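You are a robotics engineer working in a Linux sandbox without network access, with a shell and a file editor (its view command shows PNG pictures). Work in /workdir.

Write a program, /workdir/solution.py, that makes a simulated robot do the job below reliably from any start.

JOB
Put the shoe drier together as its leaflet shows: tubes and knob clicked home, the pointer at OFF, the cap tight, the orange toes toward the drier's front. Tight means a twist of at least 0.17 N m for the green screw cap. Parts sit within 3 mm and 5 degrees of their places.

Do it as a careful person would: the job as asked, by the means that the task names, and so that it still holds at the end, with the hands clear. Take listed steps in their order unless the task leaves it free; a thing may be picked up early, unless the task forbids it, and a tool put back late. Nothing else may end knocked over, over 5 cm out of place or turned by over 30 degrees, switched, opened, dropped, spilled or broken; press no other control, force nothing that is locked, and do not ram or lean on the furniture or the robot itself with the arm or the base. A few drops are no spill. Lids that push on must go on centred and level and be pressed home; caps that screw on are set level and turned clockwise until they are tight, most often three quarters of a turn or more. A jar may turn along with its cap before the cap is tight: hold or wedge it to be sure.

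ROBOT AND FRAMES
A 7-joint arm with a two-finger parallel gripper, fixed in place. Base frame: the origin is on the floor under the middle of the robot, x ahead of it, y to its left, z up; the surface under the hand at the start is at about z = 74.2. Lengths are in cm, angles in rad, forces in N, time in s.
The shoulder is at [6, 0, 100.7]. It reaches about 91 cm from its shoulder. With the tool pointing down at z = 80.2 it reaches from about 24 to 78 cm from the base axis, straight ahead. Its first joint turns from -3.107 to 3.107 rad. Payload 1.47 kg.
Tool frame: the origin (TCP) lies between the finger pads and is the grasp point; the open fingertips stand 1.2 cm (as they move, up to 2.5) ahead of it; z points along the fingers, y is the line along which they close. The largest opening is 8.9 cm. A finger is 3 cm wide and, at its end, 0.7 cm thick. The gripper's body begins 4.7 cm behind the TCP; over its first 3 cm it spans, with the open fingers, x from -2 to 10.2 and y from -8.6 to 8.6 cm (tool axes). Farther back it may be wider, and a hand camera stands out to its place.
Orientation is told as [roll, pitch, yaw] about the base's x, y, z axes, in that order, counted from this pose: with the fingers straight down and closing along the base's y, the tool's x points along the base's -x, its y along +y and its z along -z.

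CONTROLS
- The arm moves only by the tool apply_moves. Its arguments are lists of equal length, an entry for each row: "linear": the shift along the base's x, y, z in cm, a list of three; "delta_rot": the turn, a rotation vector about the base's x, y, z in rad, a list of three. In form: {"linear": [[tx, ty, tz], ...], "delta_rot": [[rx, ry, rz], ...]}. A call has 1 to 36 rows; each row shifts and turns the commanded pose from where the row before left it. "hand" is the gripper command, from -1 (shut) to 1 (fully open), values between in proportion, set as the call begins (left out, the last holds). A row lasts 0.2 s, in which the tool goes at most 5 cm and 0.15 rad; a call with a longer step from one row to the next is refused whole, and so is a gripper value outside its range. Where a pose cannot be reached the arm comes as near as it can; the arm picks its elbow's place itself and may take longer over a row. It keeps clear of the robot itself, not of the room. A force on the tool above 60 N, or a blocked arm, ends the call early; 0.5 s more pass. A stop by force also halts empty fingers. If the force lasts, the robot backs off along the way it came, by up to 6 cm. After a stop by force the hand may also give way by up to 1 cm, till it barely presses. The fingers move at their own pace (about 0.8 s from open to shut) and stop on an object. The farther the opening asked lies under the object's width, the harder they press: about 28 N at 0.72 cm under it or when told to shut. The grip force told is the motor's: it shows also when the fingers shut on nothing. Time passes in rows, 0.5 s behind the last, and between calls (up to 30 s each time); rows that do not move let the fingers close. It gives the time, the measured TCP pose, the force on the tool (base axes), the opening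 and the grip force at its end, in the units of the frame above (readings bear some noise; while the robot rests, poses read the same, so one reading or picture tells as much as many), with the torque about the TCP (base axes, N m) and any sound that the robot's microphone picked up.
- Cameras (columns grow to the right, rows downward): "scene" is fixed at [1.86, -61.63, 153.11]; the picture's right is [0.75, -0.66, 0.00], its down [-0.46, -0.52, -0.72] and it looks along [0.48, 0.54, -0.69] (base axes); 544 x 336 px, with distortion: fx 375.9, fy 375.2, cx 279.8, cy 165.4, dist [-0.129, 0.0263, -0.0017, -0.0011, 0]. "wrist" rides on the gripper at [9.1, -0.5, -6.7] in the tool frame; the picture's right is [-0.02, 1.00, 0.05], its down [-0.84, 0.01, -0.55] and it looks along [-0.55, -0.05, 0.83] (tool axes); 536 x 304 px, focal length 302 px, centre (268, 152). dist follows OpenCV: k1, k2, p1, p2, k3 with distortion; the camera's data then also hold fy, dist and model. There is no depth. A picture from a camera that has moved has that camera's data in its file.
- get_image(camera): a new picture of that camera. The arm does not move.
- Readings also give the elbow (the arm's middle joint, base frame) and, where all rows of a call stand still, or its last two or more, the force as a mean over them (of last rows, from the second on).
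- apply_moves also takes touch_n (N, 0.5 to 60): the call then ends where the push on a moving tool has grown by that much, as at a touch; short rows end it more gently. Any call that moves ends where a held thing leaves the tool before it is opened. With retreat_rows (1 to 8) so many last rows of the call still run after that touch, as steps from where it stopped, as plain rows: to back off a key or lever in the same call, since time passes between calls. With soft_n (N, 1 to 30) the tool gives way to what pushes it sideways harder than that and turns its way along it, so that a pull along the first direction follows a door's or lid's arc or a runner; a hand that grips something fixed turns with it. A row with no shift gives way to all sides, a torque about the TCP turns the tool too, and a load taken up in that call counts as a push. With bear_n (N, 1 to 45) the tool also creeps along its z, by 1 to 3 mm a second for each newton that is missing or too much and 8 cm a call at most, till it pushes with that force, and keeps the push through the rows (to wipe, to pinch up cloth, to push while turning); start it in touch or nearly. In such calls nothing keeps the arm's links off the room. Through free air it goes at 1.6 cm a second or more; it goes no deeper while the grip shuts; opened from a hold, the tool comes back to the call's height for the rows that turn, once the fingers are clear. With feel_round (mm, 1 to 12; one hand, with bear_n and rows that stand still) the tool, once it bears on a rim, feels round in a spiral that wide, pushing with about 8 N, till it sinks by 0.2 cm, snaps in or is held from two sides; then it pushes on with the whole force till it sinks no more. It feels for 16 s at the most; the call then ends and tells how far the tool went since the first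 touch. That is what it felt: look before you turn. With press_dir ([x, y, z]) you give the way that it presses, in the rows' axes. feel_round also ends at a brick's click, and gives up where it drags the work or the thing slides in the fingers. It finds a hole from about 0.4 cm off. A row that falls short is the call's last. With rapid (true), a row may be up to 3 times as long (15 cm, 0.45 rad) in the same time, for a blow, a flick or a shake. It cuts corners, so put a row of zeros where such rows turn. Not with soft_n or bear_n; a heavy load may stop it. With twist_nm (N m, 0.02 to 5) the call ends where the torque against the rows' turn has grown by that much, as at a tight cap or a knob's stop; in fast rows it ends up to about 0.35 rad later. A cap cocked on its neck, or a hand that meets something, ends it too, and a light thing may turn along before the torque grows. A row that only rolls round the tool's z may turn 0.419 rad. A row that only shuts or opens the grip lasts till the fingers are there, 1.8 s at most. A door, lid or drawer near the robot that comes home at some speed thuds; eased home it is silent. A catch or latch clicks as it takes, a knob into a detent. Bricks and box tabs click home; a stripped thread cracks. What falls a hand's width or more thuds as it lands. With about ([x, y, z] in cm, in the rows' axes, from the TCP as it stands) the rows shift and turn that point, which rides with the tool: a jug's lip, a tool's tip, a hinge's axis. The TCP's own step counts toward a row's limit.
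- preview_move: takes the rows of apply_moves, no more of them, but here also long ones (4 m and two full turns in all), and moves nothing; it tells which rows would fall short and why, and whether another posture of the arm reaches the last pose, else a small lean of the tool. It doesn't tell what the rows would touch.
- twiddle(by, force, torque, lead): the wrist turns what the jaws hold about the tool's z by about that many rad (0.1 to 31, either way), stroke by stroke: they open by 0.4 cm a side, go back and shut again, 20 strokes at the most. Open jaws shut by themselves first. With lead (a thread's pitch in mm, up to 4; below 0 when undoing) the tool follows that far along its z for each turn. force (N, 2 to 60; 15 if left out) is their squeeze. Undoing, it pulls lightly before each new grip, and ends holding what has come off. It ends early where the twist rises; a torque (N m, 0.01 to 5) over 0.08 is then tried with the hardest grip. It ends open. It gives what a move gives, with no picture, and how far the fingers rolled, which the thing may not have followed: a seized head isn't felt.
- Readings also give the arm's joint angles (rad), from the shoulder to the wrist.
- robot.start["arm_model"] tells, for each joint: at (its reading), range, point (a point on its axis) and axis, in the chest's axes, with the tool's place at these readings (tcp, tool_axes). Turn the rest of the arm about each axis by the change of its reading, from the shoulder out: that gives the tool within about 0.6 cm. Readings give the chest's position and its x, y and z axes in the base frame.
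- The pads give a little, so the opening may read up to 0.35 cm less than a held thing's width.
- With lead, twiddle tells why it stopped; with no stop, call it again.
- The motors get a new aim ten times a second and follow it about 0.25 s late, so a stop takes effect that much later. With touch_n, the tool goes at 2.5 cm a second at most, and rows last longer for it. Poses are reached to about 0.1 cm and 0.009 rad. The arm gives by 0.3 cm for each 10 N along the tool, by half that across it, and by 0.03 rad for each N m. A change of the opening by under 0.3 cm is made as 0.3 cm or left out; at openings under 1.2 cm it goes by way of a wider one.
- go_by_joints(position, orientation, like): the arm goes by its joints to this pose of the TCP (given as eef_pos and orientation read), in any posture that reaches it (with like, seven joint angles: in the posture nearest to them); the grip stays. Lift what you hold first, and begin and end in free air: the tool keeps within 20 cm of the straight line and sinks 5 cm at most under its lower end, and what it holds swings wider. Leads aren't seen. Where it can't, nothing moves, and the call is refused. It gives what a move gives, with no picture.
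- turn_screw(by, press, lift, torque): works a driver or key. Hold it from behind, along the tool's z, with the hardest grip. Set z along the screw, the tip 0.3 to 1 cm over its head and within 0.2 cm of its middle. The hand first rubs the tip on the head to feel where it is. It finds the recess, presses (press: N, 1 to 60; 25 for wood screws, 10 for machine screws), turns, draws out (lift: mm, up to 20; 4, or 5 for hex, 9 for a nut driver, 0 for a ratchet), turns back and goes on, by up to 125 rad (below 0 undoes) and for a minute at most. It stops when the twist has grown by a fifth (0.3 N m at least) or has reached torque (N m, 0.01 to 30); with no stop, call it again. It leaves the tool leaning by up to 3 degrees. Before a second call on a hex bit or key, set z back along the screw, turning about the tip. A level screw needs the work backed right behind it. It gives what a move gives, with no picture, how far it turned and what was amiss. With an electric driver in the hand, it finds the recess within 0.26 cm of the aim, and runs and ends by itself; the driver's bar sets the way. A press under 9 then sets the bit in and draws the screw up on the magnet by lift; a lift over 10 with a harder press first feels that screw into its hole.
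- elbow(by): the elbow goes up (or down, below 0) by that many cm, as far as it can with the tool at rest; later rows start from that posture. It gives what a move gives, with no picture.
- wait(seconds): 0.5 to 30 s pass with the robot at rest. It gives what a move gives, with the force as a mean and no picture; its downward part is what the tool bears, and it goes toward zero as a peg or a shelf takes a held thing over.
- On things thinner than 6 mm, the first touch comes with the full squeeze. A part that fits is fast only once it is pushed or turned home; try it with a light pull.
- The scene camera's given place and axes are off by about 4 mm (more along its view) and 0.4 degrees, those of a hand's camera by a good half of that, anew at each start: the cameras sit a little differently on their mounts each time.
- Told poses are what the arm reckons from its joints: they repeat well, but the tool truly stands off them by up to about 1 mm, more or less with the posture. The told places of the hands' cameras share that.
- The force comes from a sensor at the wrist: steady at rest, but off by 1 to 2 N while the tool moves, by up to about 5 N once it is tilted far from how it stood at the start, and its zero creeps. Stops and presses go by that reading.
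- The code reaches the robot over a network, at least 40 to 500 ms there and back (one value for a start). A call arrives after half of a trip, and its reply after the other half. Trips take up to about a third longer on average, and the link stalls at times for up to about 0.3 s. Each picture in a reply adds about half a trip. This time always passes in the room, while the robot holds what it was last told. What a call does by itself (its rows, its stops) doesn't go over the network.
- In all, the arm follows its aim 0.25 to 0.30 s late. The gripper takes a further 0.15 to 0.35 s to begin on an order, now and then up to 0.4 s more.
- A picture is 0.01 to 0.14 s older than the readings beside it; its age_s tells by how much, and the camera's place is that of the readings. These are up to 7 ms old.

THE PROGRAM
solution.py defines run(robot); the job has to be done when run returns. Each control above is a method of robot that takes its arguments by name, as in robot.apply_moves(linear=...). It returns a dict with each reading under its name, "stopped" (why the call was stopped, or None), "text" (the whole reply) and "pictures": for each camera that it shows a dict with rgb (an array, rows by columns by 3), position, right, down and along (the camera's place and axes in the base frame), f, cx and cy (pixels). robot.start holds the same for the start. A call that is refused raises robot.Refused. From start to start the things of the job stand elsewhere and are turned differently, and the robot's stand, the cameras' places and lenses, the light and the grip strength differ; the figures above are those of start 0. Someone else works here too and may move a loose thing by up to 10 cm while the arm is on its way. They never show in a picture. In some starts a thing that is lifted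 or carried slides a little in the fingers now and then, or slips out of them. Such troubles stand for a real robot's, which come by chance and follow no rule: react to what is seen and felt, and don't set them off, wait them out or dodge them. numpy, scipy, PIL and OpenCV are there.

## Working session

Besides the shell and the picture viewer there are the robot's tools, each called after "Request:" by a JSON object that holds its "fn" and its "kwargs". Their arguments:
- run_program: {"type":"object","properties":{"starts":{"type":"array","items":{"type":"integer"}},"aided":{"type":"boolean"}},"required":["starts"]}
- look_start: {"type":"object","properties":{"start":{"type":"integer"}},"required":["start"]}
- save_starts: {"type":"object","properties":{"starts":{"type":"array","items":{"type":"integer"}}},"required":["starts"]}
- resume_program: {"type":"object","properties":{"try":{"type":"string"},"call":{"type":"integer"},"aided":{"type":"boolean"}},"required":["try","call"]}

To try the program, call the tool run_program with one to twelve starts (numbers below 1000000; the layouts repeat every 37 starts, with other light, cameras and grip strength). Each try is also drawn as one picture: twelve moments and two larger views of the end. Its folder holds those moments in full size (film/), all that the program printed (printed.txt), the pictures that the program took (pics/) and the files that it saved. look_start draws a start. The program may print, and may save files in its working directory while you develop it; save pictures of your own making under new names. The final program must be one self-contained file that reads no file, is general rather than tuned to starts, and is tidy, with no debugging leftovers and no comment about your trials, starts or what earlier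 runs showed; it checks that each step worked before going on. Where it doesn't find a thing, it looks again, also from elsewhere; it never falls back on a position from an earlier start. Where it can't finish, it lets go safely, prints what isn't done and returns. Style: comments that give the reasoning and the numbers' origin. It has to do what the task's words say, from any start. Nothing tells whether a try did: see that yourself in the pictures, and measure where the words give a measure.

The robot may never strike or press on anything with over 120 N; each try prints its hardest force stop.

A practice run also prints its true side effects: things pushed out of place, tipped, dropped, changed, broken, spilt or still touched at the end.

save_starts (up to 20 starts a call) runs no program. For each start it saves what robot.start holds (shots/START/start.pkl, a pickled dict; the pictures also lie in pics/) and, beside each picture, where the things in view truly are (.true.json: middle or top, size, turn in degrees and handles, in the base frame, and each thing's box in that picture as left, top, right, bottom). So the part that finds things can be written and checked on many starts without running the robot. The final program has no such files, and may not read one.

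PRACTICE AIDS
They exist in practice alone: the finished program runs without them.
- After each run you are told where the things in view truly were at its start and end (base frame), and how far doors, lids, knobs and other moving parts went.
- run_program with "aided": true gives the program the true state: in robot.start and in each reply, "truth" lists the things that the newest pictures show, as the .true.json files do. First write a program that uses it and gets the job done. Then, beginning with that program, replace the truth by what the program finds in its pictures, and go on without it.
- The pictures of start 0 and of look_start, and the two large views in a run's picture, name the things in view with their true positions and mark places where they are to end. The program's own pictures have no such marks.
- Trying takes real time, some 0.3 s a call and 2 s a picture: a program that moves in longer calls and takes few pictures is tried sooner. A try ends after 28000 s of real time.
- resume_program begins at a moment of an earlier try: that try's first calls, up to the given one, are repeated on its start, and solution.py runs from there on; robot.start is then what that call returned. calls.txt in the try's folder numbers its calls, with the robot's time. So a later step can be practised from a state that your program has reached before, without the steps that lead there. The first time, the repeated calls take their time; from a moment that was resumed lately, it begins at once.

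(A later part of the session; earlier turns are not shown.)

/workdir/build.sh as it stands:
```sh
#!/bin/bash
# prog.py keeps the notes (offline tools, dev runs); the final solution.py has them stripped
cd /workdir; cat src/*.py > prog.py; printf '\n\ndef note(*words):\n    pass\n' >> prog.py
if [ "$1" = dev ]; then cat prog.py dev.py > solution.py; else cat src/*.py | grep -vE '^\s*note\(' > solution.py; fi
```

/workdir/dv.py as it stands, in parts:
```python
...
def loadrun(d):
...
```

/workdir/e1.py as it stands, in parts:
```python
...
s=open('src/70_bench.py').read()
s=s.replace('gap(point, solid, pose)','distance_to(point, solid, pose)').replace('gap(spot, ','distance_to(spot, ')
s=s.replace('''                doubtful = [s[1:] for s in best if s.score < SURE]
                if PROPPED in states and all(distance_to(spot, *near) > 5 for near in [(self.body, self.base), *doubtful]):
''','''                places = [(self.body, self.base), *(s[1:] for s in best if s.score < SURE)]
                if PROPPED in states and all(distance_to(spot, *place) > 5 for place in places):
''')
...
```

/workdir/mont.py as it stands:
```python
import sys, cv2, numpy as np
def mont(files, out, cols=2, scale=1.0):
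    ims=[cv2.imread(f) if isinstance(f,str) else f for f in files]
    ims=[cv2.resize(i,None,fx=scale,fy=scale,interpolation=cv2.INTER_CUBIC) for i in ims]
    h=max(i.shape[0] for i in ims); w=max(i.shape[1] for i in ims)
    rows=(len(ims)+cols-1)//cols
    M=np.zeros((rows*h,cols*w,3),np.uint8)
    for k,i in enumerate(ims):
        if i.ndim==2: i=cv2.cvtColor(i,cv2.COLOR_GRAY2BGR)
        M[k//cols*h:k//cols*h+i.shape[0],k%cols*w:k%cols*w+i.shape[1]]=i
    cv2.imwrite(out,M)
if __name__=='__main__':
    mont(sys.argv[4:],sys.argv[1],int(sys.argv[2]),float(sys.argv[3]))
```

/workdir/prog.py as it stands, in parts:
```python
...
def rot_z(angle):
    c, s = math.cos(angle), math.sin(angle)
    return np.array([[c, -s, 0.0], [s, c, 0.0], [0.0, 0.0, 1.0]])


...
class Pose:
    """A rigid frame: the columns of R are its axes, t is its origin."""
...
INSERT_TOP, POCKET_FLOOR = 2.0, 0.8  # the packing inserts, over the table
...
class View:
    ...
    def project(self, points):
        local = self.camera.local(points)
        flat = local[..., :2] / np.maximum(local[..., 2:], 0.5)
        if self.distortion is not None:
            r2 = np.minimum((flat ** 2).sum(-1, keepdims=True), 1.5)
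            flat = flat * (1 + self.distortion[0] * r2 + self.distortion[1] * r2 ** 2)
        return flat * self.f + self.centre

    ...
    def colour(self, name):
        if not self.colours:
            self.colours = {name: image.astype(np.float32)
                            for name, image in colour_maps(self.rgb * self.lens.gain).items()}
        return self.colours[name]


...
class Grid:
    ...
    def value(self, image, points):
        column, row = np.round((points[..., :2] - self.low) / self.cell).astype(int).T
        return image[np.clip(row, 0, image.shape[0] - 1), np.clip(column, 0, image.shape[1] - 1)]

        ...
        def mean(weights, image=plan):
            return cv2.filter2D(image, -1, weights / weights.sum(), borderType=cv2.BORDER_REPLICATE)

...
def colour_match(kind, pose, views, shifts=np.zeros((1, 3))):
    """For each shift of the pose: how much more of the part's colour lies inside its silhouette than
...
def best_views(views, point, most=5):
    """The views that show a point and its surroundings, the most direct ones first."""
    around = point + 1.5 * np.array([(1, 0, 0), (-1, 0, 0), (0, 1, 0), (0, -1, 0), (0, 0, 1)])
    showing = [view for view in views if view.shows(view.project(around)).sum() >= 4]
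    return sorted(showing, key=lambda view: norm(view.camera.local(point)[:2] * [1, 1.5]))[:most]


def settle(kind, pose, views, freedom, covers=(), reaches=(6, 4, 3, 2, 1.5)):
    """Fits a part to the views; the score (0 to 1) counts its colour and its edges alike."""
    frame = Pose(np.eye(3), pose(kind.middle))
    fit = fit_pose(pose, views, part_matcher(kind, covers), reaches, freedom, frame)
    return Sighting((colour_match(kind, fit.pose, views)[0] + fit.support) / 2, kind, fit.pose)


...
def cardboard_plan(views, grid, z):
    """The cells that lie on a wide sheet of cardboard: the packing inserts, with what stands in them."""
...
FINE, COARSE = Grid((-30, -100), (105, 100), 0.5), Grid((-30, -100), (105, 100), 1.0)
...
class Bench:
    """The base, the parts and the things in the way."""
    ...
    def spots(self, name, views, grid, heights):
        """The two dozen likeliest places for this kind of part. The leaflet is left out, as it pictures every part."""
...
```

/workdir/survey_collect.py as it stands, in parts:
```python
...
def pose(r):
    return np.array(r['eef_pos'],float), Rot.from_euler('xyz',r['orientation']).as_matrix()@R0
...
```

```bash
cd /workdir && cat dev.py dv.py t11.py; ls runs/033_start192 runs/033_start192/pics | head -30; head -c 600 runs/033_start192/pics/*00*_wrist.json | head -40; head -30 runs/033_start192/calls.txt | cut -c1-160
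```

```text
# ======== dev hooks ========
import pickle as _pk, traceback as _tb, time as _tm
np.set_printoptions(precision=3, suppress=True, linewidth=220)
_LOG = []; _TXT = []; _ST = {}
_SKIP = ('time','eef_pos','orientation','wrist_force','torque','gripper_width','grasp_force','joint angles','elbow','chest position','chest axes',"joints allow a turn about the tool's z of",'mean force','stopped','stops so far')
def note(*w):
    _TXT.append('# ' + ' '.join('%.3f' % x if isinstance(x, (float, np.floating)) else str(x) for x in w))
class _Spy:
    def __init__(s, r): s._r = r; s.start = r.start; s.Refused = r.Refused; s.last = r.start; s.n = 0
    def __getattr__(s, name):
        def call(**kw):
            try: r = getattr(s._r, name)(**kw)
            except s._r.Refused as e:
                _TXT.append('# REFUSED %s %s %s' % (name, e, kw if name != 'apply_moves' else '')); raise
            s.n += 1
            if name == 'get_image':
                j = _ST.get('job'); b = j and j.bench
                p = dict(r['pictures'][kw['camera']]); p['rgb'] = cv2.imencode('.png', p['rgb'])[1]
                _LOG.append(dict(n=s.n, pic=p, reading={k: v for k, v in s.last.items() if k not in ('pictures', 'truth')}, truth=r.get('truth'),
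                                 held=j and j.hand and j.hand.held and (j.hand.held.kind.name, j.hand.held.pose.R, j.hand.held.pose.t), base=b and (b.base.R, b.base.t, b.scale),
                                 parts=b and [(k.name, q.R, q.t) for k, q in b.parts()], lens=j and (j.arm.lens.error.copy(), j.arm.lens.gain.copy())))
                _TXT.append('  %d look[%d]' % (s.n, len(_LOG) - 1))
            elif 'eef_pos' in r:
                s.last = r
                ex = [l for l in r['text'].split('\n') if l.split(':')[0] not in _SKIP and not l.startswith('stopped')]
                _TXT.append('  %d %s %s t=%s p=%s o=%s F=%s mF=%s T=%s w=%s j7=%s ez=%s %s %s' % (s.n, name[:5], {k: v for k, v in kw.items() if np.ndim(v) == 0}, r['time'], r['eef_pos'], r['orientation'], r['wrist_force'], r.get('mean force'), r['torque'], r['gripper_width'], r['joint angles'][6], r['elbow'][2], (r['stopped'] or '')[:110], ex or ''))
            return r
        return call
_run = run; _init = Job.__init__
def _i(self, robot):
    _init(self, robot); _ST['job'] = self
Job.__init__ = _i
def run(robot):
    t0 = _tm.process_time()
    try: _run(_Spy(robot))
    except Exception: print(_tb.format_exc()[-700:]); _TXT.append(_tb.format_exc())
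    note('cpu', _tm.process_time() - t0)
    open('trace.txt', 'w').write('\n'.join(_TXT) + '\n'); _pk.dump(_LOG, open('log.pkl', 'wb'))
from prog import *
import pickle,glob,time,json,sys
from mont import mont
np.set_printoptions(precision=3,suppress=True,linewidth=200)
def overlay(v,pts,size=440,pad=15,txt='',cols=((0,255,255),(255,0,255),(0,255,0))):
    if not isinstance(pts,list): pts=[pts]
    U=[v.project(p) for p in pts]; u=np.concatenate(U).clip(0,[535,303]); lo=np.maximum(u.min(0).astype(int)-pad,0); hi=u.max(0).astype(int)+pad
    im=v.raw[lo[1]:hi[1],lo[0]:hi[0],::-1]; z=size/max(im.shape)
    im=cv2.resize(im,None,fx=z,fy=z,interpolation=cv2.INTER_CUBIC)
    for u,c in zip(U,cols):
        for q in (u-lo+.5)*z-.5: cv2.circle(im,(int(q[0]*16),int(q[1]*16)),12,c,-1,cv2.LINE_AA,4)
    cv2.putText(im,txt,(3,14),0,.5,(0,0,255),1)
    return im
def load(f):
    L=pickle.load(open(f,'rb')); lens=Lens(); e,R,t,k=pickle.load(open(f[:-7]+'cal.pkl','rb')); lens.error=e
    V=[View(p,lens,tool_pose(r),r['gripper_width']) for _,p,r,_ in L]
    balance(V,Pose(R,t),k)
    T={}
    for l in L:
        for x in l[3]: T[x['name'],tuple(x['centre'])]=x
    return V,lens,Pose(R,t),k,list(T.values())
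NAMES={'cedar scent block':'cedar','air filter':'filter','black timer knob':'knob','green screw cap':'cap','short air tube':'short tube','long air tube':'long tube','blue glove nozzle':'blue nozzle','orange shoe nozzle':'orange nozzle'}
def truepose(t,k):
    R=rot_z(np.radians(t['yaw'])); c=np.r_[t['centre'][:2],t['foot_top_z'][0]]
    if 'orange' in t['name']: c+=R@[0,1.25*k,0]
    return Pose(R,c)
class Rec: pass
def loadrun(d):
    L=pickle.load(open(f'runs/{d}/log.pkl','rb')); lens=Lens(); e=[l['lens'] for l in L if l['lens']][-1]; lens.error,lens.gain=e; out=[]
    k=[l['base'][2] for l in L if l['base']][-1]; K={n:Kind(n,k) for n in SECTIONS}
    for i,l in enumerate(L):
        r=Rec(); p=dict(l['pic']); p['rgb']=cv2.imdecode(p['rgb'],1); r.i=i; r.n=l['n']; r.k=k; r.K=K; r.reading=l['reading']; r.truth=l['truth']
        r.v=View(p,Lens()) if p['rgb'].shape[0]==336 else View(p,lens,camera_pose(p)@camera_pose(L[0]['pic']).inverse()@tool_pose(L[0]['reading']),l['reading']['gripper_width'])
        r.held=l['held'] and Part(K[l['held'][0]],Pose(*l['held'][1:])); r.base=l['base'] and Pose(*l['base'][:2]); r.parts=[Part(K[n],Pose(R,t)) for n,R,t in l['parts'] or []]
        out.append(r)
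    return out
def rebuild(d,sel,upset=(),R=None):
    R=R or loadrun(d); rs=R[sel]; r=rs[-1]; r=r if r.base else [x for x in R if x.base][0]; b=Bench(r.base,r.k)
    for s in STEPS:
        if any(k.name==s.name and norm(r.base.local(p.t)[:2]-np.array(s.place)*r.k)<0.5 for k,p in r.parts): b.fitted[s]=s.home
    V=[x.v for x in rs if x.v.tool is not None]
    b.find_parts(V,[s for s in STEPS if s not in b.fitted],set(upset)); b.map_clutter(V)
    a=Arm.__new__(Arm); a.eye=R[0].v; a.mount=a.eye.tool.inverse()@a.eye.told; a.joints=np.array(rs[-1].reading['joint angles'])
    return b,a,V
def planview(b,z=5,lo=(-10,-60),hi=(100,90)):
    im=np.zeros((int((hi[1]-lo[1])*z),int((hi[0]-lo[0])*z),3),np.uint8); o=b.obstacles()
    for p,be in sorted(zip(o.points.tolist(),o.berth),key=lambda t:t[0][2]):
        h=int(60+(p[2]-b.table)*6.5); cv2.circle(im,(int((p[0]-lo[0])*z),int((p[1]-lo[1])*z)),3 if be else 1,(0,h//2,h) if be else (h,h,0),-1)
    return im
from dv import *
R=loadrun(sys.argv[1])
ims=[]
for i in map(int,sys.argv[2:]):
    im=R[i].v.raw[...,::-1].copy(); cv2.putText(im,str(i),(3,16),0,.6,(0,0,255),2); ims.append(im)
mont(ims,'v/a.png',3,1.0)
runs/033_start192:
calls.txt
film
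film.png
pics
printed.txt
solution.py

runs/033_start192/pics:
000_scene.json
000_scene.png
000_wrist.json
000_wrist.png
001_wrist.json
001_wrist.png
002_scene.json
002_scene.png
004_wrist.json
004_wrist.png
007_wrist.json
007_wrist.png
009_wrist.json
009_wrist.png
011_wrist.json
011_wrist.png
013_wrist.json
013_wrist.png
016_wrist.json
016_wrist.png
018_wrist.json
==> runs/033_start192/pics/000_wrist.json <==
{"position": [22.48, 15.7, 116.92], "right": [0.0006, 0.9978, -0.0661], "down": [0.8838, 0.0304, 0.4668], "along": [0.4679, -0.0587, -0.8818], "f": 244.2, "cx": 268.0, "cy": 152.0, "age_s": 0.053}
==> runs/033_start192/pics/001_wrist.json <==
{"position": [22.48, 15.69, 116.92], "right": [0.0004, 0.9978, -0.066], "down": [0.8838, 0.0305, 0.4667], "along": [0.4678, -0.0586, -0.8819], "f": 244.2, "cx": 268.0, "cy": 152.0, "age_s": 0.027}
==> runs/033_start192/pics/004_wrist.json <==
{"position": [53.45, 54.2, 121.98], "right": [0.7728, -0.6316, -0.0605], "down": [-0.6329, -0.7743, -0.0004], "along": [-0.0466, 0.0386, -0.9982], "f": 244.2, "cx": 268.0, "cy": 152.0, "age_s": 0.042}
==> runs/033_start192/pics/007_wrist.json <==
{"position": [69.25, 34.6, 122.0], "right": [0.5059, -0.8604, -0.0624], "down": [-0.8621, -0.5068, -0.0008], "along": [-0.0309, 0.0542, -0.9981], "f": 244.2, "cx": 268.0, "cy": 152.0, "age_s": 0.031}
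==> runs/033_start192/pics/009_wrist.json <==
{"position": [77.16, 11.2, 121.95], "right": [0.1849, -0.981, -0.0593], "down": [-0.9827, -0.1852, 0.0005], "along": [-0.0115, 0.0581, -0.9983], "f": 244.2, "cx": 268.0, "cy": 152.0, "age_s": 0.037}
==> runs/033_start192/pics/400_wrist.json <==
{"position": [52.3, 55.11, 122.07], "right": [0.7831, -0.6192, -0.0596], "down": [-0.6204, -0.7842, -0.0045], "along": [-0.0439, 0.0405, -0.9982], "f": 244.2, "cx": 268.0, "cy": 152.0, "age_s": 0.036}
==> runs/033_start192/pics/500_wrist.json <==
{"position": [28.37, 36.8, 121.97], "right": [0.8629, -0.5012, -0.0647], "down": [-0.4888, -0.8602, 0.1449], "along": [-0.1283, -0.0935, -0.9874], "f": 244.2, "cx": 268.0, "cy": 152.0, "age_s": 0.034}1 0.1 s get_image
2 0.3 s get_image
3 4.5 s go_by_joints
4 4.6 s get_image
5 5.8 s go_by_joints
6 5.9 s get_image
7 8.0 s go_by_joints
8 8.1 s get_image
9 9.3 s go_by_joints
10 9.4 s get_image
11 10.6 s go_by_joints
12 10.7 s get_image
13 12.7 s go_by_joints
14 12.8 s get_image
15 15.2 s go_by_joints
16 15.3 s get_image
17 17.6 s go_by_joints
18 17.6 s get_image
19 19.0 s go_by_joints
20 19.1 s get_image
21 20.6 s go_by_joints
22 20.7 s get_image
23 22.9 s go_by_joints
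24 23.0 s get_image
25 25.1 s go_by_joints
26 25.1 s get_image
27 26.8 s go_by_joints
28 26.9 s get_image
29 28.0 s go_by_joints
30 28.1 s get_image
```

```bash
cd /workdir && ./build.sh dev && cat t65.py t66.py
```

```text
# regression: first survey of each recorded run; scores and pose differences against what the run itself found
from dv import *
import prog
from multiprocessing import Pool
def one(d):
    R=loadrun(d); i=next(i for i,r in enumerate(R) if r.parts); r=R[i]; b=Bench(r.base,r.k); N=[]
    prog.note=lambda *w: N.append(w)
    t=time.process_time(); ok=b.find_parts([x.v for x in R[1:i] if x.v.tool is not None],STEPS,set()); t=time.process_time()-t
    sc=[w[1] for w in N if w[0]=='scores'][-1]
    dev=max(min((norm(p.t-q.t) for k2,q in b.loose if k2.name==k.name),default=99) for k,p in r.parts)
    V=[x.v for x in R[1:i] if x.v.tool is not None]
    alike={n:max([b.sight(n,s,V,[UPRIGHT]).score for s in b.spots(n,V,FINE,[2.8,5.6])],default=0) for n in ('filter','knob')}
    return d,ok,dev,t,{k.name:s for (k,_),s in zip(b.loose,sc)},alike
if __name__=='__main__':
    D=[d[5:] for p in sys.argv[1:] for d in sorted(glob.glob('runs/%s*'%p))]
    with Pool(2) as p: O=p.map(one,D,1)
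    print([(d,ok,round(dev,2)) for d,ok,dev,t,s,_ in O if not ok or dev>.25],'cpu',np.mean([o[3] for o in O]))
    for n in SECTIONS: print(n,np.percentile([o[4].get(n,0) for o in O],[0,5,25,50,100]))
    for n in ('filter','knob'): print('alike',n,np.percentile([o[5][n] for o in O],[50,90,100]),'margin',min(o[4].get(n,0)-o[5][n] for o in O))
# recovery surveys: the upset kind's true score and its best look-alike (upright or lying)
from dv import *
import prog,re
from multiprocessing import Pool
def cases():
    for d in sorted(sum((glob.glob('runs/%s*'%p) for p in ('018','019','022','028','030')),[])):
        T=open(d+'/trace.txt').read().split('\n'); P=[l.split(':')[0] for l in open(d+'/printed.txt')]; n=0; j=0; a=None
        for l in T:
            m=re.match(r'  (\d+) ',l)
            if m: n=int(m[1])
            if l.startswith('# TROUBLE'): a=n; name=P[j]; j+=1
            if l.startswith('# stock') and a:
                if COLOUR.get(name) in('dark','grey') and j<3: yield d[5:],name,a,n
                a=None
def one(c):
    d,name,a,n=c; R=loadrun(d); r=next(x for x in R if x.n>n); b=Bench(r.base,r.k); V=[x.v for x in R if a<x.n<=n and not x.held]; N=[]
    prog.note=lambda *w: N.append(w)
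    for s in STEPS:
        if any(k.name==s.name and norm(r.base.local(p.t)[:2]-np.array(s.place)*r.k)<0.5 for k,p in r.parts): b.fitted[s]=s.home
    b.find_parts(V,[s for s in STEPS if s not in b.fitted],{name}); sc=[w[1] for w in N if w[0]=='scores'][-1]
    al=max((b.sight(name,s,V,[UPRIGHT,LYING]) for s in b.spots(name,V,FINE,[1,2.8,5.6,7.2])[:14]),key=lambda s:s.score)
    return d,name,[(round(s,2),p.t.round(0).tolist(),round(p.tilt,1)) for (k,p),s in zip(b.loose,sc) if k.name==name],'alike',round(al.score,2),al.pose and (al.pose.t.round(0).tolist(),round(al.pose.tilt,1))
if __name__=='__main__':
    with Pool(2) as p:
        for o in p.imap(one,list(cases())): print(str(o).replace('np.float64',''),flush=True)
```

Request:
{"fn": "run_program", "kwargs": {"starts": [186,188,191,192]}}

```text
start 186: the program ran to its end; ended at 1102 s after 526 calls; force stops 0; side effects: none; picture: runs/034_start186/film.png
truly, at the start (base frame, cm): shoe drier base middle [60.6, 12.7, 77.1], turned -95.0 degrees; orange shoe nozzle middle [49.1, 47.9, 78.7], turned -81.0 degrees; blue glove nozzle middle [46.2, 10.2, 77.5], turned 118.0 degrees; orange shoe nozzle middle [55.8, -7.9, 78.7], turned -95.0 degrees; blue glove nozzle middle [38.6, 7.2, 77.5], turned 69.0 degrees; air filter middle [47.6, -7.3, 77.4], turned 85.0 degrees; cedar scent block middle [49.5, 57.4, 75.2], turned 156.0 degrees; long air tube middle [61.3, 39.1, 81.6], turned 99.0 degrees; short air tube middle [66.3, -8.8, 78.9], turned -96.0 degrees; long air tube middle [65.5, -19.4, 81.6], turned 85.0 degrees; short air tube middle [59.6, 49.6, 78.9], turned -80.0 degrees; green screw cap middle [43.6, 37.2, 76.9], turned -1.0 degrees; black timer knob middle [48.1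, -15.6, 76.4], turned -96.0 degrees; packing insert middle [56.2, -13.3, 74.4], turned -95.0 degrees
truly, at the end (base frame, cm): shoe drier base middle [60.5, 12.7, 77.1], turned -95.0 degrees; orange shoe nozzle middle [62.9, 6.5, 94.8], turned -94.0 degrees; blue glove nozzle middle [56.5, 3.3, 89.3], turned 85.0 degrees; orange shoe nozzle middle [64.0, 18.4, 94.8], turned -95.0 degrees; blue glove nozzle middle [58.2, 22.7, 89.3], turned 85.0 degrees; air filter middle [64.8, 12.3, 78.7], turned 85.0 degrees; long air tube middle [64.2, 6.4, 84.6], turned -95.0 degrees; short air tube middle [58.3, 22.7, 81.9], turned -95.0 degrees; long air tube middle [65.3, 18.3, 84.6], turned 85.0 degrees; short air tube middle [56.5, 3.3, 81.9], turned -95.0 degrees; green screw cap middle [57.4, 16.1, 81.2], turned 170.0 degrees; black timer knob middle [56.9, 10.0, 80.7], turned -96.0 degrees
truly, parts that move: card box left lid wing turns from 90 (shut) to 0 (open) degrees: 0 at the start, 0 to 0 on the way, 0 at the end; card box left back ear turns from 90 (shut) to 0 (open) degrees: 0 at the start, 0 to 0 on the way, 0 at the end; card box lid turns from 90 (shut) to 0 (open) degrees: 0 at the start, 0 to 0 on the way, 0 at the end; card box lid flap turns from 90 (shut) to 0 (open) degrees: 0 at the start, 0 to 0 on the way, 0 at the end
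The shoe drier is put together.

start 188: the program ran to its end; ended at 714 s after 439 calls; force stops 0; side effects: none; picture: runs/034_start188/film.png
truly, at the start (base frame, cm): shoe drier base middle [48.7, -0.8, 76.9], turned -104.0 degrees; orange shoe nozzle middle [50.6, 47.4, 77.6], turned -146.0 degrees; blue glove nozzle middle [49.8, 22.7, 78.2], turned 90.0 degrees; orange shoe nozzle middle [33.6, -1.1, 77.6], turned 162.0 degrees; blue glove nozzle middle [42.3, -34.5, 78.2], turned 67.0 degrees; air filter middle [37.6, -20.9, 77.2], turned 67.0 degrees; cedar scent block middle [30.2, 25.8, 75.0], turned 91.0 degrees; long air tube middle [59.2, 33.3, 81.4], turned 90.0 degrees; short air tube middle [50.8, -38.1, 78.7], turned -113.0 degrees; long air tube middle [59.1, 22.7, 81.4], turned -91.0 degrees; short air tube middle [55.0, -28.3, 78.7], turned 67.0 degrees; green screw cap middle [37.8, 21.8, 76.7], turned -105.0 degrees; black timer knob middle [34.3, -29.6, 76.2], turned -161.0 degrees; packing insert middle [49.3, 28.1, 74.1], turned -90.0 degrees; shoe drier leaflet middle [80.4, 2.6, 86.3], turned -87.0 degrees
truly, at the end (base frame, cm): shoe drier base middle [48.6, -0.7, 76.9], turned -104.0 degrees; orange shoe nozzle middle [52.9, 4.4, 94.7], turned -103.0 degrees; blue glove nozzle middle [43.1, -9.5, 89.1], turned -104.0 degrees; orange shoe nozzle middle [50.0, -7.3, 94.7], turned -104.0 degrees; blue glove nozzle middle [47.8, 9.6, 89.1], turned -104.0 degrees; air filter middle [52.8, -1.7, 78.5], turned 76.0 degrees; long air tube middle [51.3, -7.6, 84.4], turned 76.0 degrees; short air tube middle [47.9, 9.6, 81.7], turned 76.0 degrees; long air tube middle [54.2, 4.1, 84.4], turned -104.0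 degrees; short air tube middle [43.2, -9.5, 81.7], turned 76.0 degrees; green screw cap middle [46.0, 3.1, 81.0], turned -59.0 degrees; black timer knob middle [44.6, -2.9, 80.5], turned -103.0 degrees
truly, parts that move: card box lid flap turns from 90 (shut) to 0 (open) degrees: 0 at the start, 0 to 0 on the way, 0 at the end; card box left lid wing turns from 90 (shut) to 0 (open) degrees: 0 at the start, 0 to 0 on the way, 0 at the end; card box lid turns from 90 (shut) to 0 (open) degrees: 0 at the start, 0 to 0 on the way, 0 at the end
The shoe drier is put together.

start 191: the program ran to its end; ended at 1865 s after 876 calls; force stops 0; side effects: none; picture: runs/034_start191/film.png
truly, at the start (base frame, cm): shoe drier base middle [50.5, 43.0, 78.3], turned -67.0 degrees; orange shoe nozzle middle [14.8, 71.4, 78.9], turned -41.0 degrees; blue glove nozzle middle [31.5, 38.0, 78.7], turned -7.0 degrees; orange shoe nozzle middle [40.3, 33.5, 78.9], turned -164.0 degrees; blue glove nozzle middle [72.0, 6.4, 78.7], turned 122.0 degrees; air filter middle [31.9, 58.5, 78.5], turned -50.0 degrees; cedar scent block middle [46.5, 65.1, 76.6], turned 122.0 degrees; long air tube middle [13.0, 55.0, 82.2], turned -51.0 degrees; short air tube middle [49.5, 11.0, 79.9], turned -46.0 degrees; long air tube middle [19.0, 47.7, 82.2], turned -50.0 degrees; short air tube middle [56.3, 4.5, 79.9], turned -43.0 degrees; green screw cap middle [63.6, 21.5, 78.1], turned -107.0 degrees; black timer knob middle [27.5, 64.0, 77.6], turned -57.0 degrees; packing insert middle [22.7, 56.9, 75.8], turned 130.0 degrees
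truly, at the end (base frame, cm): shoe drier base middle [50.4, 42.9, 78.3], turned -66.0 degrees; orange shoe nozzle middle [14.8, 71.4, 78.9], turned -41.0 degrees; blue glove nozzle middle [31.5, 38.0, 78.7], turned -7.0 degrees; orange shoe nozzle middle [40.3, 33.5, 78.9], turned -164.0 degrees; blue glove nozzle middle [72.0, 6.4, 78.7], turned 122.0 degrees; air filter middle [53.9, 44.5, 79.6], turned -66.0 degrees; long air tube middle [51.7, 49.3, 84.9], turned -66.0 degrees; short air tube middle [44.3, 49.7, 82.6], turned -66.0 degrees; long air tube middle [19.0, 47.7, 82.2], turned -50.0 degrees; short air tube middle [51.4, 33.8, 82.6], turned -66.0 degrees; green screw cap middle [46.5, 44.2, 81.9], turned 56.0 degrees; black timer knob middle [48.8, 39.2, 81.4], turned -67.0 degrees; packing insert middle [22.7, 56.9, 75.8], turned 130.0 degrees
truly, parts that move: card box lid flap turns from 90 (shut) to 0 (open) degrees: 0 at the start, 0 to 0 on the way, 0 at the end; card box left lid wing turns from 90 (shut) to 0 (open) degrees: 0 at the start, 0 to 0 on the way, 0 at the end; card box left back ear turns from 90 (shut) to 0 (open) degrees: 0 at the start, 0 to 0 on the way, 0 at the end
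long tube: it is not to be seen
long tube: it is not to be seen
long tube: it is not to be seen
long tube: it is not to be seen
long tube: it is not to be seen
long tube: it is not to be seen
long tube: it is not to be seen
long tube: it is not to be seen
Not done: long tube, blue nozzle, blue nozzle, orange nozzle, orange nozzle

start 192: the program ran to its end; ended at 1264 s after 660 calls; force stops 0; side effects: none; picture: runs/034_start192/film.png
truly, at the start (base frame, cm): shoe drier base middle [52.5, -0.1, 77.6], turned -78.0 degrees; orange shoe nozzle middle [39.1, 16.9, 78.2], turned 112.0 degrees; blue glove nozzle middle [64.9, 11.0, 78.0], turned -71.0 degrees; orange shoe nozzle middle [71.1, -21.2, 78.2], turned 162.0 degrees; blue glove nozzle middle [32.6, 0.7, 78.0], turned -56.0 degrees; air filter middle [36.2, -21.7, 77.8], turned 101.0 degrees; cedar scent block middle [64.0, 19.6, 75.9], turned -158.0 degrees; long air tube middle [49.8, 41.2, 81.6], turned 96.0 degrees; short air tube middle [52.7, -18.5, 79.2], turned 100.0 degrees; long air tube middle [50.8, 31.7, 81.6], turned 97.0 degrees; short air tube middle [54.6, -27.8, 79.2], turned 101.0 degrees; green screw cap middle [31.8, 31.0, 77.4], turned 107.0 degrees; black timer knob middle [37.3, -30.0, 76.9], turned -80.0 degrees; packing insert middle [41.6, 35.5, 75.1], turned -84.0 degrees
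truly, at the end (base frame, cm): shoe drier base middle [52.5, -0.1, 77.6], turned -78.0 degrees; orange shoe nozzle middle [39.1, 16.9, 78.2], turned 112.0 degrees; blue glove nozzle middle [64.9, 11.0, 78.0], turned -71.0 degrees; orange shoe nozzle middle [71.1, -21.2, 78.2], turned 162.0 degrees; blue glove nozzle middle [32.6, 0.7, 78.0], turned -56.0 degrees; air filter middle [36.2, -21.7, 77.8], turned 101.0 degrees; cedar scent block middle [48.9, 2.0, 80.2], turned -171.0 degrees; long air tube middle [49.8, 41.2, 81.6], turned 96.0 degrees; short air tube middle [52.7, -18.5, 79.2], turned 100.0 degrees; long air tube middle [50.8, 31.7, 81.6], turned 97.0 degrees; short air tube middle [54.6, -27.8, 79.2], turned 101.0 degrees; green screw cap middle [31.8, 31.0, 77.4], turned 107.0 degrees; black timer knob middle [37.3, -30.0, 76.9], turned -80.0 degrees; air freshener can middle [45.6, 58.0, 84.9], turned -112.0 degrees; packing insert middle [41.6, 35.5, 75.1], turned -84.0 degrees
truly, parts that move: card box lid flap turns from 90 (shut) to 0 (open) degrees: 0 at the start, 0 to 0 on the way, 0 at the end; card box left lid wing turns from 90 (shut) to 0 (open) degrees: 0 at the start, 0 to 0 on the way, 0 at the end; card box left back ear turns from 90 (shut) to 0 (open) degrees: 0 at the start, 0 to 0 on the way, 0 at the end; card box lid turns from 90 (shut) to 0 (open) degrees: 0 at the start, 0 to 0 on the way, 0 at the end
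filter: from close by, it is not where it seemed to be
filter: from close by, it is not where it seemed to be
filter: it is not to be seen
filter: it is not to be seen
filter: it is not to be seen
filter: it is not to be seen
filter: from close by, it is not where it seemed to be
filter: it is not to be seen
Not done: filter, knob, cap, short tube, short tube, long tube, long tube, blue nozzle, blue nozzle, orange nozzle, orange nozzle
```

```bash
cd /workdir && grep -E "^# (scores|stock|inspect)" runs/034_start191/trace.txt | head -8 | cut -c1-900; echo; grep -E "^# (scores|stock|inspect)" runs/034_start192/trace.txt | head -8 | cut -c1-900; python3 st.py 034_start186
cat > t70.py <<'EOF'
from dv import *
d=sys.argv[1]; name=sys.argv[2]; x,y,yaw=map(float,sys.argv[3:6]); a,b_=map(int,sys.argv[6:8])
R=loadrun(d); r=next(r for r in R if r.base); b=Bench(r.base,r.k); V=[x.v for x in R[a:b_] if x.v.tool is not None]
kind=b.packed[name]; pose=Pose(rot_z(np.radians(yaw)),[x,y,b.table+POCKET_FLOOR*r.k])
W=best_views(V,pose(kind.middle)); print(len(W),V[0].lens.gain)
print([round(float(colour_match(kind,pose,[v])[0]),2) for v in W]); s=settle(kind,pose,W,(1,1,.05,0,0,.3)); print(s.score,s.pose.t,colour_match(kind,s.pose,W))
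print('spots',[s.round(0).tolist() for s in b.spots(name,V,FINE,[2.8,5.6])])
ins=cardboard_plan(V,FINE,b.insert_top); print('insert',FINE.value(ins,pose.t))
ims=[];ms=[]
for v in W:
    u=v.project(pose(kind.vertices)); c=u.mean(0).astype(int); h=int(np.ptp(u,axis=0).max()/2)+25
    M=np.float32([[1,0,h-c[0]],[0,1,h-c[1]]])
    ims.append(cv2.resize(cv2.warpAffine(v.raw[...,::-1].copy(),M,(2*h,2*h)),(280,280),interpolation=cv2.INTER_CUBIC))
    ms.append(cv2.resize(cv2.warpAffine(np.dstack([np.uint8(255*v.colour(n)) for n in (kind.colour,'dark','wood')]),M,(2*h,2*h)),(280,280),interpolation=cv2.INTER_NEAREST))
mont(ims+ms,sys.argv[8],len(ims),1.0)
EOF
python3 t70.py 034_start191 "long tube" 19.0 47.7 -50 1 21 v/a.png;  python3 t70.py 034_start192 filter 36.2 -21.7 101 1 21 v/b.png
```

```text
# scores [0.708 0.686 0.675 0.923 0.812 0.865 0.848 0.807 0.903 0.8   0.857]
# scores [0.751 0.72  0.688 0.917 0.849 0.858 0.822 0.762 0.894 0.861 0.847]
# stock [('long tube', [13.0, 55.0, 75.7], 0.0), ('short tube', [49.6, 11.0, 75.7], 0.0), ('short tube', [56.3, 4.5, 75.7], 0.0), ('orange nozzle', [15.7, 72.2, 75.0], 0.0), ('orange nozzle', [40.6, 32.3, 74.9], 0.0), ('blue nozzle', [31.6, 37.9, 74.9], 0.0), ('blue nozzle', [72.1, 6.4, 74.9], 0.0), ('filter', [32.0, 58.4, 75.6], 0.0), ('cedar', [46.7, 65.0, 75.0], 0.0), ('cap', [63.6, 21.4, 76.9], 0.0), ('knob', [27.6, 64.0, 76.8], 0.0)]
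# inspect [np.float64(0.7616780477877012)] 4 (array([40.563, 21.48 , 74.881]), array([ 0., -0.,  1.])) [40.475 21.504 74.944] [0. 0. 1.]
# inspect [np.float64(0.6538880535791467)] 4 (array([49.534, 11.035, 75.628]), array([-0., -0.,  1.])) [49.561 11.019 75.721] [-0.  0.  1.]
# inspect [np.float64(0.6664378064730925)] 4 (array([56.32 ,  4.519, 75.614]), array([-0., -0.,  1.])) [56.337  4.493 75.698] [0. 0. 1.]
# scores [0.928 0.808 0.877 0.858]
# scores [0.921 0.827 0.876 0.824]

# scores [0.745 0.653 0.834 0.821 0.758 0.75  0.872 0.729 0.558 0.886 0.898 0.782]
# scores [0.725 0.675 0.847 0.785 0.771 0.747 0.881 0.688 0.579 0.882 0.882 0.764]
# stock [('long tube', [50.9, 31.7, 74.9], 0.0), ('long tube', [49.9, 41.2, 74.9], 0.0), ('short tube', [54.6, -27.8, 74.9], 0.0), ('short tube', [52.8, -18.5, 74.8], 0.0), ('orange nozzle', [38.0, 16.4, 74.1], 0.0), ('orange nozzle', [70.8, -22.3, 74.2], 0.0), ('blue nozzle', [32.6, 0.6, 74.1], 0.0), ('blue nozzle', [64.9, 11.0, 74.1], 0.0), ('filter', [36.2, -21.8, 74.1], 0.0), ('cedar', [64.0, 19.6, 74.1], 0.0), ('cap', [31.9, 31.1, 76.0], 0.0), ('knob', [37.3, -30.0, 75.6], 0.0)]
# inspect [np.float64(0.5310219912156472)] 4 (array([ 36.302, -21.773,  79.903]), array([ 0., -0., -1.])) [ 36.207 -21.836  74.149] [-0.  0.  1.]
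# scores [0.741 0.71  0.819 0.805 0.745 0.741 0.851 0.716 0.533 0.907 0.811]
# scores [0.745 0.708 0.839 0.77  0.742 0.74  0.854 0.698 0.521 0.898 0.788]
# stock [('long tube', [50.9, 31.7, 74.9], 0.0), ('long tube', [50.0, 41.2, 74.9], 0.0), ('short tube', [54.6, -27.8, 74.8], 0.0), ('short tube', [52.8, -18.5, 74.8], 0.0), ('orange nozzle', [38.0, 16.4, 74.1], 0.0), ('orange nozzle', [70.8, -22.3, 74.2], 0.0), ('blue nozzle', [32.7, 0.6, 74.1], 0.0), ('blue nozzle', [64.9, 11.0, 74.1], 0.0), ('filter', [36.5, -21.6, 74.8], 0.1), ('cap', [31.9, 31.1, 76.0], 0.0), ('knob', [37.3, -30.0, 75.6], 0.0)]
# inspect [] 4 [] [ 36.504 -21.647  74.766] [-0.062 -0.019  0.998]
start186 ced:seat0.64 fil:press23 fil:sinks3 p-0.9 p0.4 tw18:[0.08 0.41 0.73] top0.06 lon:held0.68,-0.06,0.00 blu:grip0.48 ora:refit0.44/0.2 cpu710 ora:sinks2
5 [0.978 1.04  0.984]
[0.56, 0.49, 0.47, 0.26, 0.3]
0.6708205688425652 [19.144 47.678 75.662] [0.42]
spots [[28.0, 64.0, 78.0], [32.0, 58.0, 80.0], [-4.0, 32.0, 80.0], [52.0, 49.0, 80.0], [56.0, 39.0, 80.0], [44.0, 50.0, 80.0], [14.0, 8.0, 80.0], [12.0, -7.0, 78.0], [67.0, 56.0, 80.0], [14.0, 6.0, 78.0], [52.0, 34.0, 80.0], [62.0, 64.0, 80.0], [17.0, -4.0, 80.0], [5.0, 10.0, 78.0], [56.0, 73.0, 80.0], [72.0, 46.0, 80.0], [18.0, 0.0, 80.0], [59.0, 68.0, 80.0], [21.0, -0.0, 80.0], [-1.0, 23.0, 80.0], [-4.0, 22.0, 78.0], [14.0, 54.0, 78.0], [68.0, 52.0, 80.0], [18.0, -8.0, 78.0]]
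insert 1
5 [0.925 0.986 1.105]
[0.44, 0.44, 0.43, 0.48, 0.57]
0.6947420159170898 [ 36.274 -21.783  74.827] [0.48]
spots [[54.0, -28.0, 77.0], [53.0, -18.0, 77.0], [51.0, 32.0, 77.0], [50.0, 41.0, 77.0], [38.0, -30.0, 77.0], [37.0, -22.0, 77.0], [42.0, 30.0, 77.0], [42.0, 40.0, 77.0], [52.0, -10.0, 79.0], [48.0, 8.0, 79.0], [55.0, 6.0, 79.0], [57.0, -4.0, 79.0], [49.0, 2.0, 79.0], [45.0, -20.0, 77.0], [45.0, 56.0, 77.0], [45.0, 9.0, 79.0], [56.0, 12.0, 79.0], [5.0, -12.0, 79.0], [60.0, -9.0, 79.0], [60.0, -42.0, 77.0], [9.0, -34.0, 77.0], [49.0, -12.0, 79.0], [34.0, 39.0, 77.0], [4.0, 8.0, 77.0]]
insert 0
```

View /workdir/v/a.png

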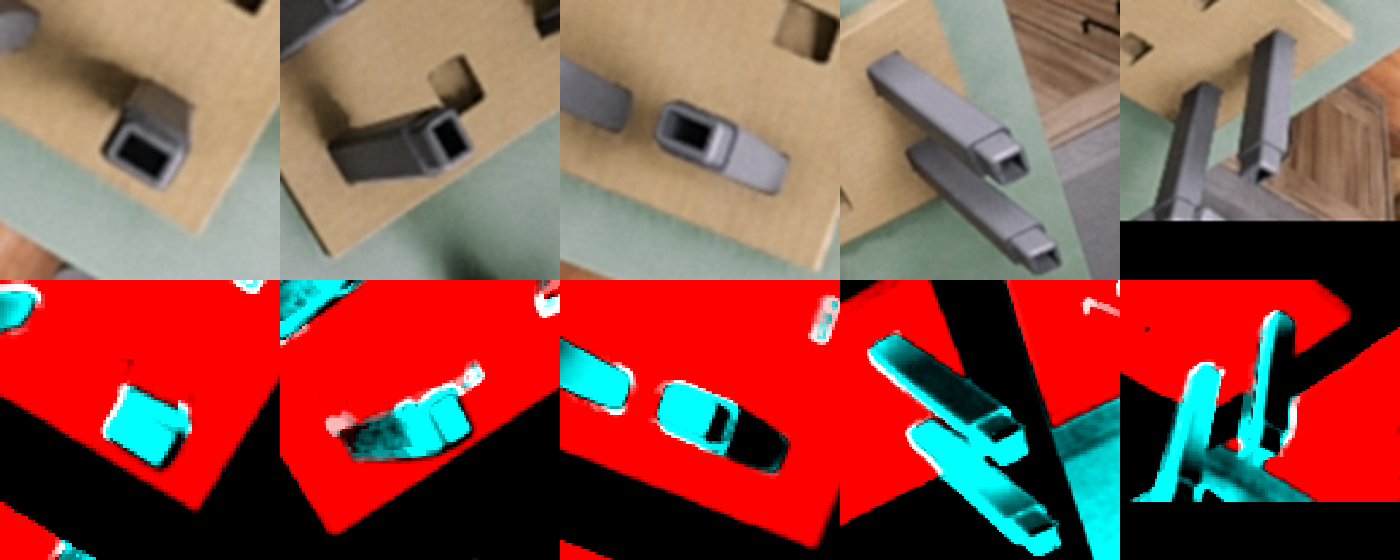

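View /workdir/v/b.png

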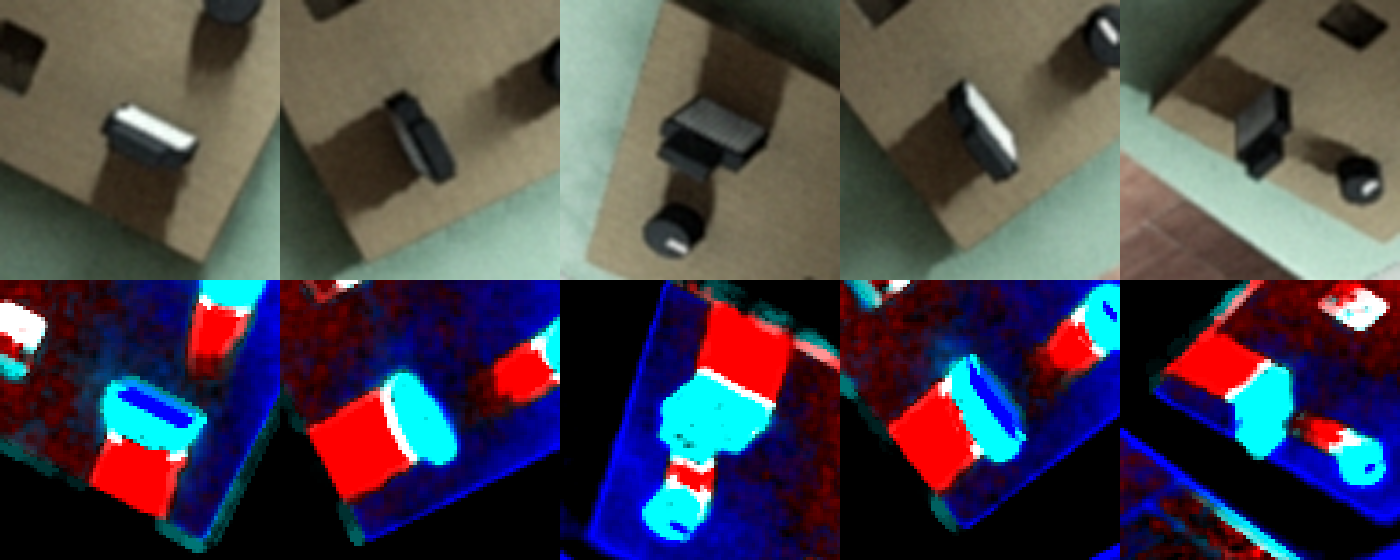

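Request:
{"fn": "save_starts", "kwargs": {"starts": [1000,1001,1002,1003,1004,1005,1006,1007,1008,1009,1010,1011,1012,1013,1014,1015,1016,1017,1018,1019]}}

```text
shots/1000: start.pkl, pics/000_scene.true.json, pics/000_wrist.true.json
shots/1001: start.pkl, pics/000_scene.true.json, pics/000_wrist.true.json
shots/1002: start.pkl, pics/000_scene.true.json, pics/000_wrist.true.json
shots/1003: start.pkl, pics/000_scene.true.json, pics/000_wrist.true.json
shots/1004: start.pkl, pics/000_scene.true.json, pics/000_wrist.true.json
shots/1005: start.pkl, pics/000_scene.true.json, pics/000_wrist.true.json
shots/1006: start.pkl, pics/000_scene.true.json, pics/000_wrist.true.json
shots/1007: start.pkl, pics/000_scene.true.json, pics/000_wrist.true.json
shots/1008: start.pkl, pics/000_scene.true.json, pics/000_wrist.true.json
shots/1009: start.pkl, pics/000_scene.true.json, pics/000_wrist.true.json
shots/1010: start.pkl, pics/000_scene.true.json, pics/000_wrist.true.json
shots/1011: start.pkl, pics/000_scene.true.json, pics/000_wrist.true.json
shots/1012: start.pkl, pics/000_scene.true.json, pics/000_wrist.true.json
shots/1013: start.pkl, pics/000_scene.true.json, pics/000_wrist.true.json
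shots/1014: start.pkl, pics/000_scene.true.json, pics/000_wrist.true.json
shots/1015: start.pkl, pics/000_scene.true.json, pics/000_wrist.true.json
shots/1016: start.pkl, pics/000_scene.true.json, pics/000_wrist.true.json
shots/1017: start.pkl, pics/000_scene.true.json, pics/000_wrist.true.json
shots/1018: start.pkl, pics/000_scene.true.json, pics/000_wrist.true.json
shots/1019: start.pkl, pics/000_scene.true.json, pics/000_wrist.true.json
```

```bash
cd /workdir; cat mont.py; ls shots | wc -l; ls shots/0 shots/0/pics; df -h . | tail -1; cat survey_collect.py | head -40
```

```text
import sys, cv2, numpy as np
def mont(files, out, cols=2, scale=1.0):
    ims=[cv2.imread(f) if isinstance(f,str) else f for f in files]
    ims=[cv2.resize(i,None,fx=scale,fy=scale,interpolation=cv2.INTER_CUBIC) for i in ims]
    h=max(i.shape[0] for i in ims); w=max(i.shape[1] for i in ims)
    rows=(len(ims)+cols-1)//cols
    M=np.zeros((rows*h,cols*w,3),np.uint8)
    for k,i in enumerate(ims):
        if i.ndim==2: i=cv2.cvtColor(i,cv2.COLOR_GRAY2BGR)
        M[k//cols*h:k//cols*h+i.shape[0],k%cols*w:k%cols*w+i.shape[1]]=i
    cv2.imwrite(out,M)
if __name__=='__main__':
    mont(sys.argv[4:],sys.argv[1],int(sys.argv[2]),float(sys.argv[3]))
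60
shots/0:
pics
start.pkl

shots/0/pics:
000_scene.json
000_scene.png
000_scene.true.json
000_wrist.json
000_wrist.png
000_wrist.true.json
/dev/vda        252G   12G   70G  15% /
import numpy as np, pickle, time, math, cv2
from scipy.spatial.transform import Rotation as Rot
np.set_printoptions(precision=3,suppress=True,linewidth=200)
R0=np.diag([-1.,1,-1])
def pose(r):
    return np.array(r['eef_pos'],float), Rot.from_euler('xyz',r['orientation']).as_matrix()@R0
def Rz(a): c,s=math.cos(a),math.sin(a); return np.array([[c,-s,0],[s,c,0],[0,0,1.]])
def Ry(a): c,s=math.cos(a),math.sin(a); return np.array([[c,0,s],[0,1.,0],[-s,0,c]])
def Rv(w): return cv2.Rodrigues(np.asarray(w,float))[0]
def unit(v): return v/np.linalg.norm(v)
def wrap(a): return (a+np.pi)%(2*np.pi)-np.pi
SH=np.array([6,0,100.7]); UP=np.array([5.25,0,29.3]); FO=np.array([-7.75,0,34.25])
L1,L2=np.linalg.norm(UP),np.linalg.norm(FO); BEND=math.atan2(UP[0],UP[2])-math.atan2(FO[0],FO[2])
def ik(p,R,sw=0.):
    z=R[:,2]; F=p-24.68*z-SH
    a=unit(np.array([F[0],F[1],0]))+[0,0,.3]
    for it in range(12):
        u=-unit(a-(a@z)*z); W=F+7.6*u; d=np.linalg.norm(W)
        c=(d*d-L1*L1-L2*L2)/(2*L1*L2)
        j4=BEND+math.acos(np.clip(c,-1,1)); v=UP+Ry(j4)@FO
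        j1=math.atan2(W[1],W[0]); j2=math.acos(W[2]/d)-math.atan2(v[0],v[2])
        U=Rv(W/d*sw)@Rz(j1)@Ry(j2); M=U@Ry(j4); a=M[:,2]
    if d>64.3: return None
    j3=0
    if sw:
        o=[]
        for s in (1,-1):
            o.append((math.atan2(s*U[1,2],s*U[0,2]),s*math.acos(U[2,2]),math.atan2(s*U[2,1],-s*U[2,0])))
        j1,j2,j3=min(o,key=lambda q:abs(q[2]))
    N=M.T@R@np.diag([-1.,-1,1])
    return np.array([j1,j2,j3,j4,math.atan2(N[1,2],N[0,2]),math.acos(N[2,2]),math.atan2(N[2,1],-N[2,0])])
def best_ik(p,R):
    for sw in (0,.3,-.3,.6,-.6):
        q=ik(p,R,sw)
        if q is not None and abs(q[6])<2.95 and abs(q[0])<2.9: return q
class Arm:
    def __init__(s,robot):
        s.r=robot; s.last=robot.start; s.p,s.R=pose(robot.start)
        w=(robot.start['pictures'] or robot.get_image(camera='wrist')['pictures'])['wrist']
        s.cp=s.R.T@(w['position']-s.p); s.cR=s.R.T@np.array([w['right'],w['down'],w['along']]).T
```

```bash
cd /workdir; ls runs | tail -5; python3 mont.py v/a.png 5 0.5 $(for i in $(seq 1000 1019); do echo shots/$i/pics/000_scene.png; done)
```

```text
033_start192
034_start186
034_start188
034_start191
034_start192
```

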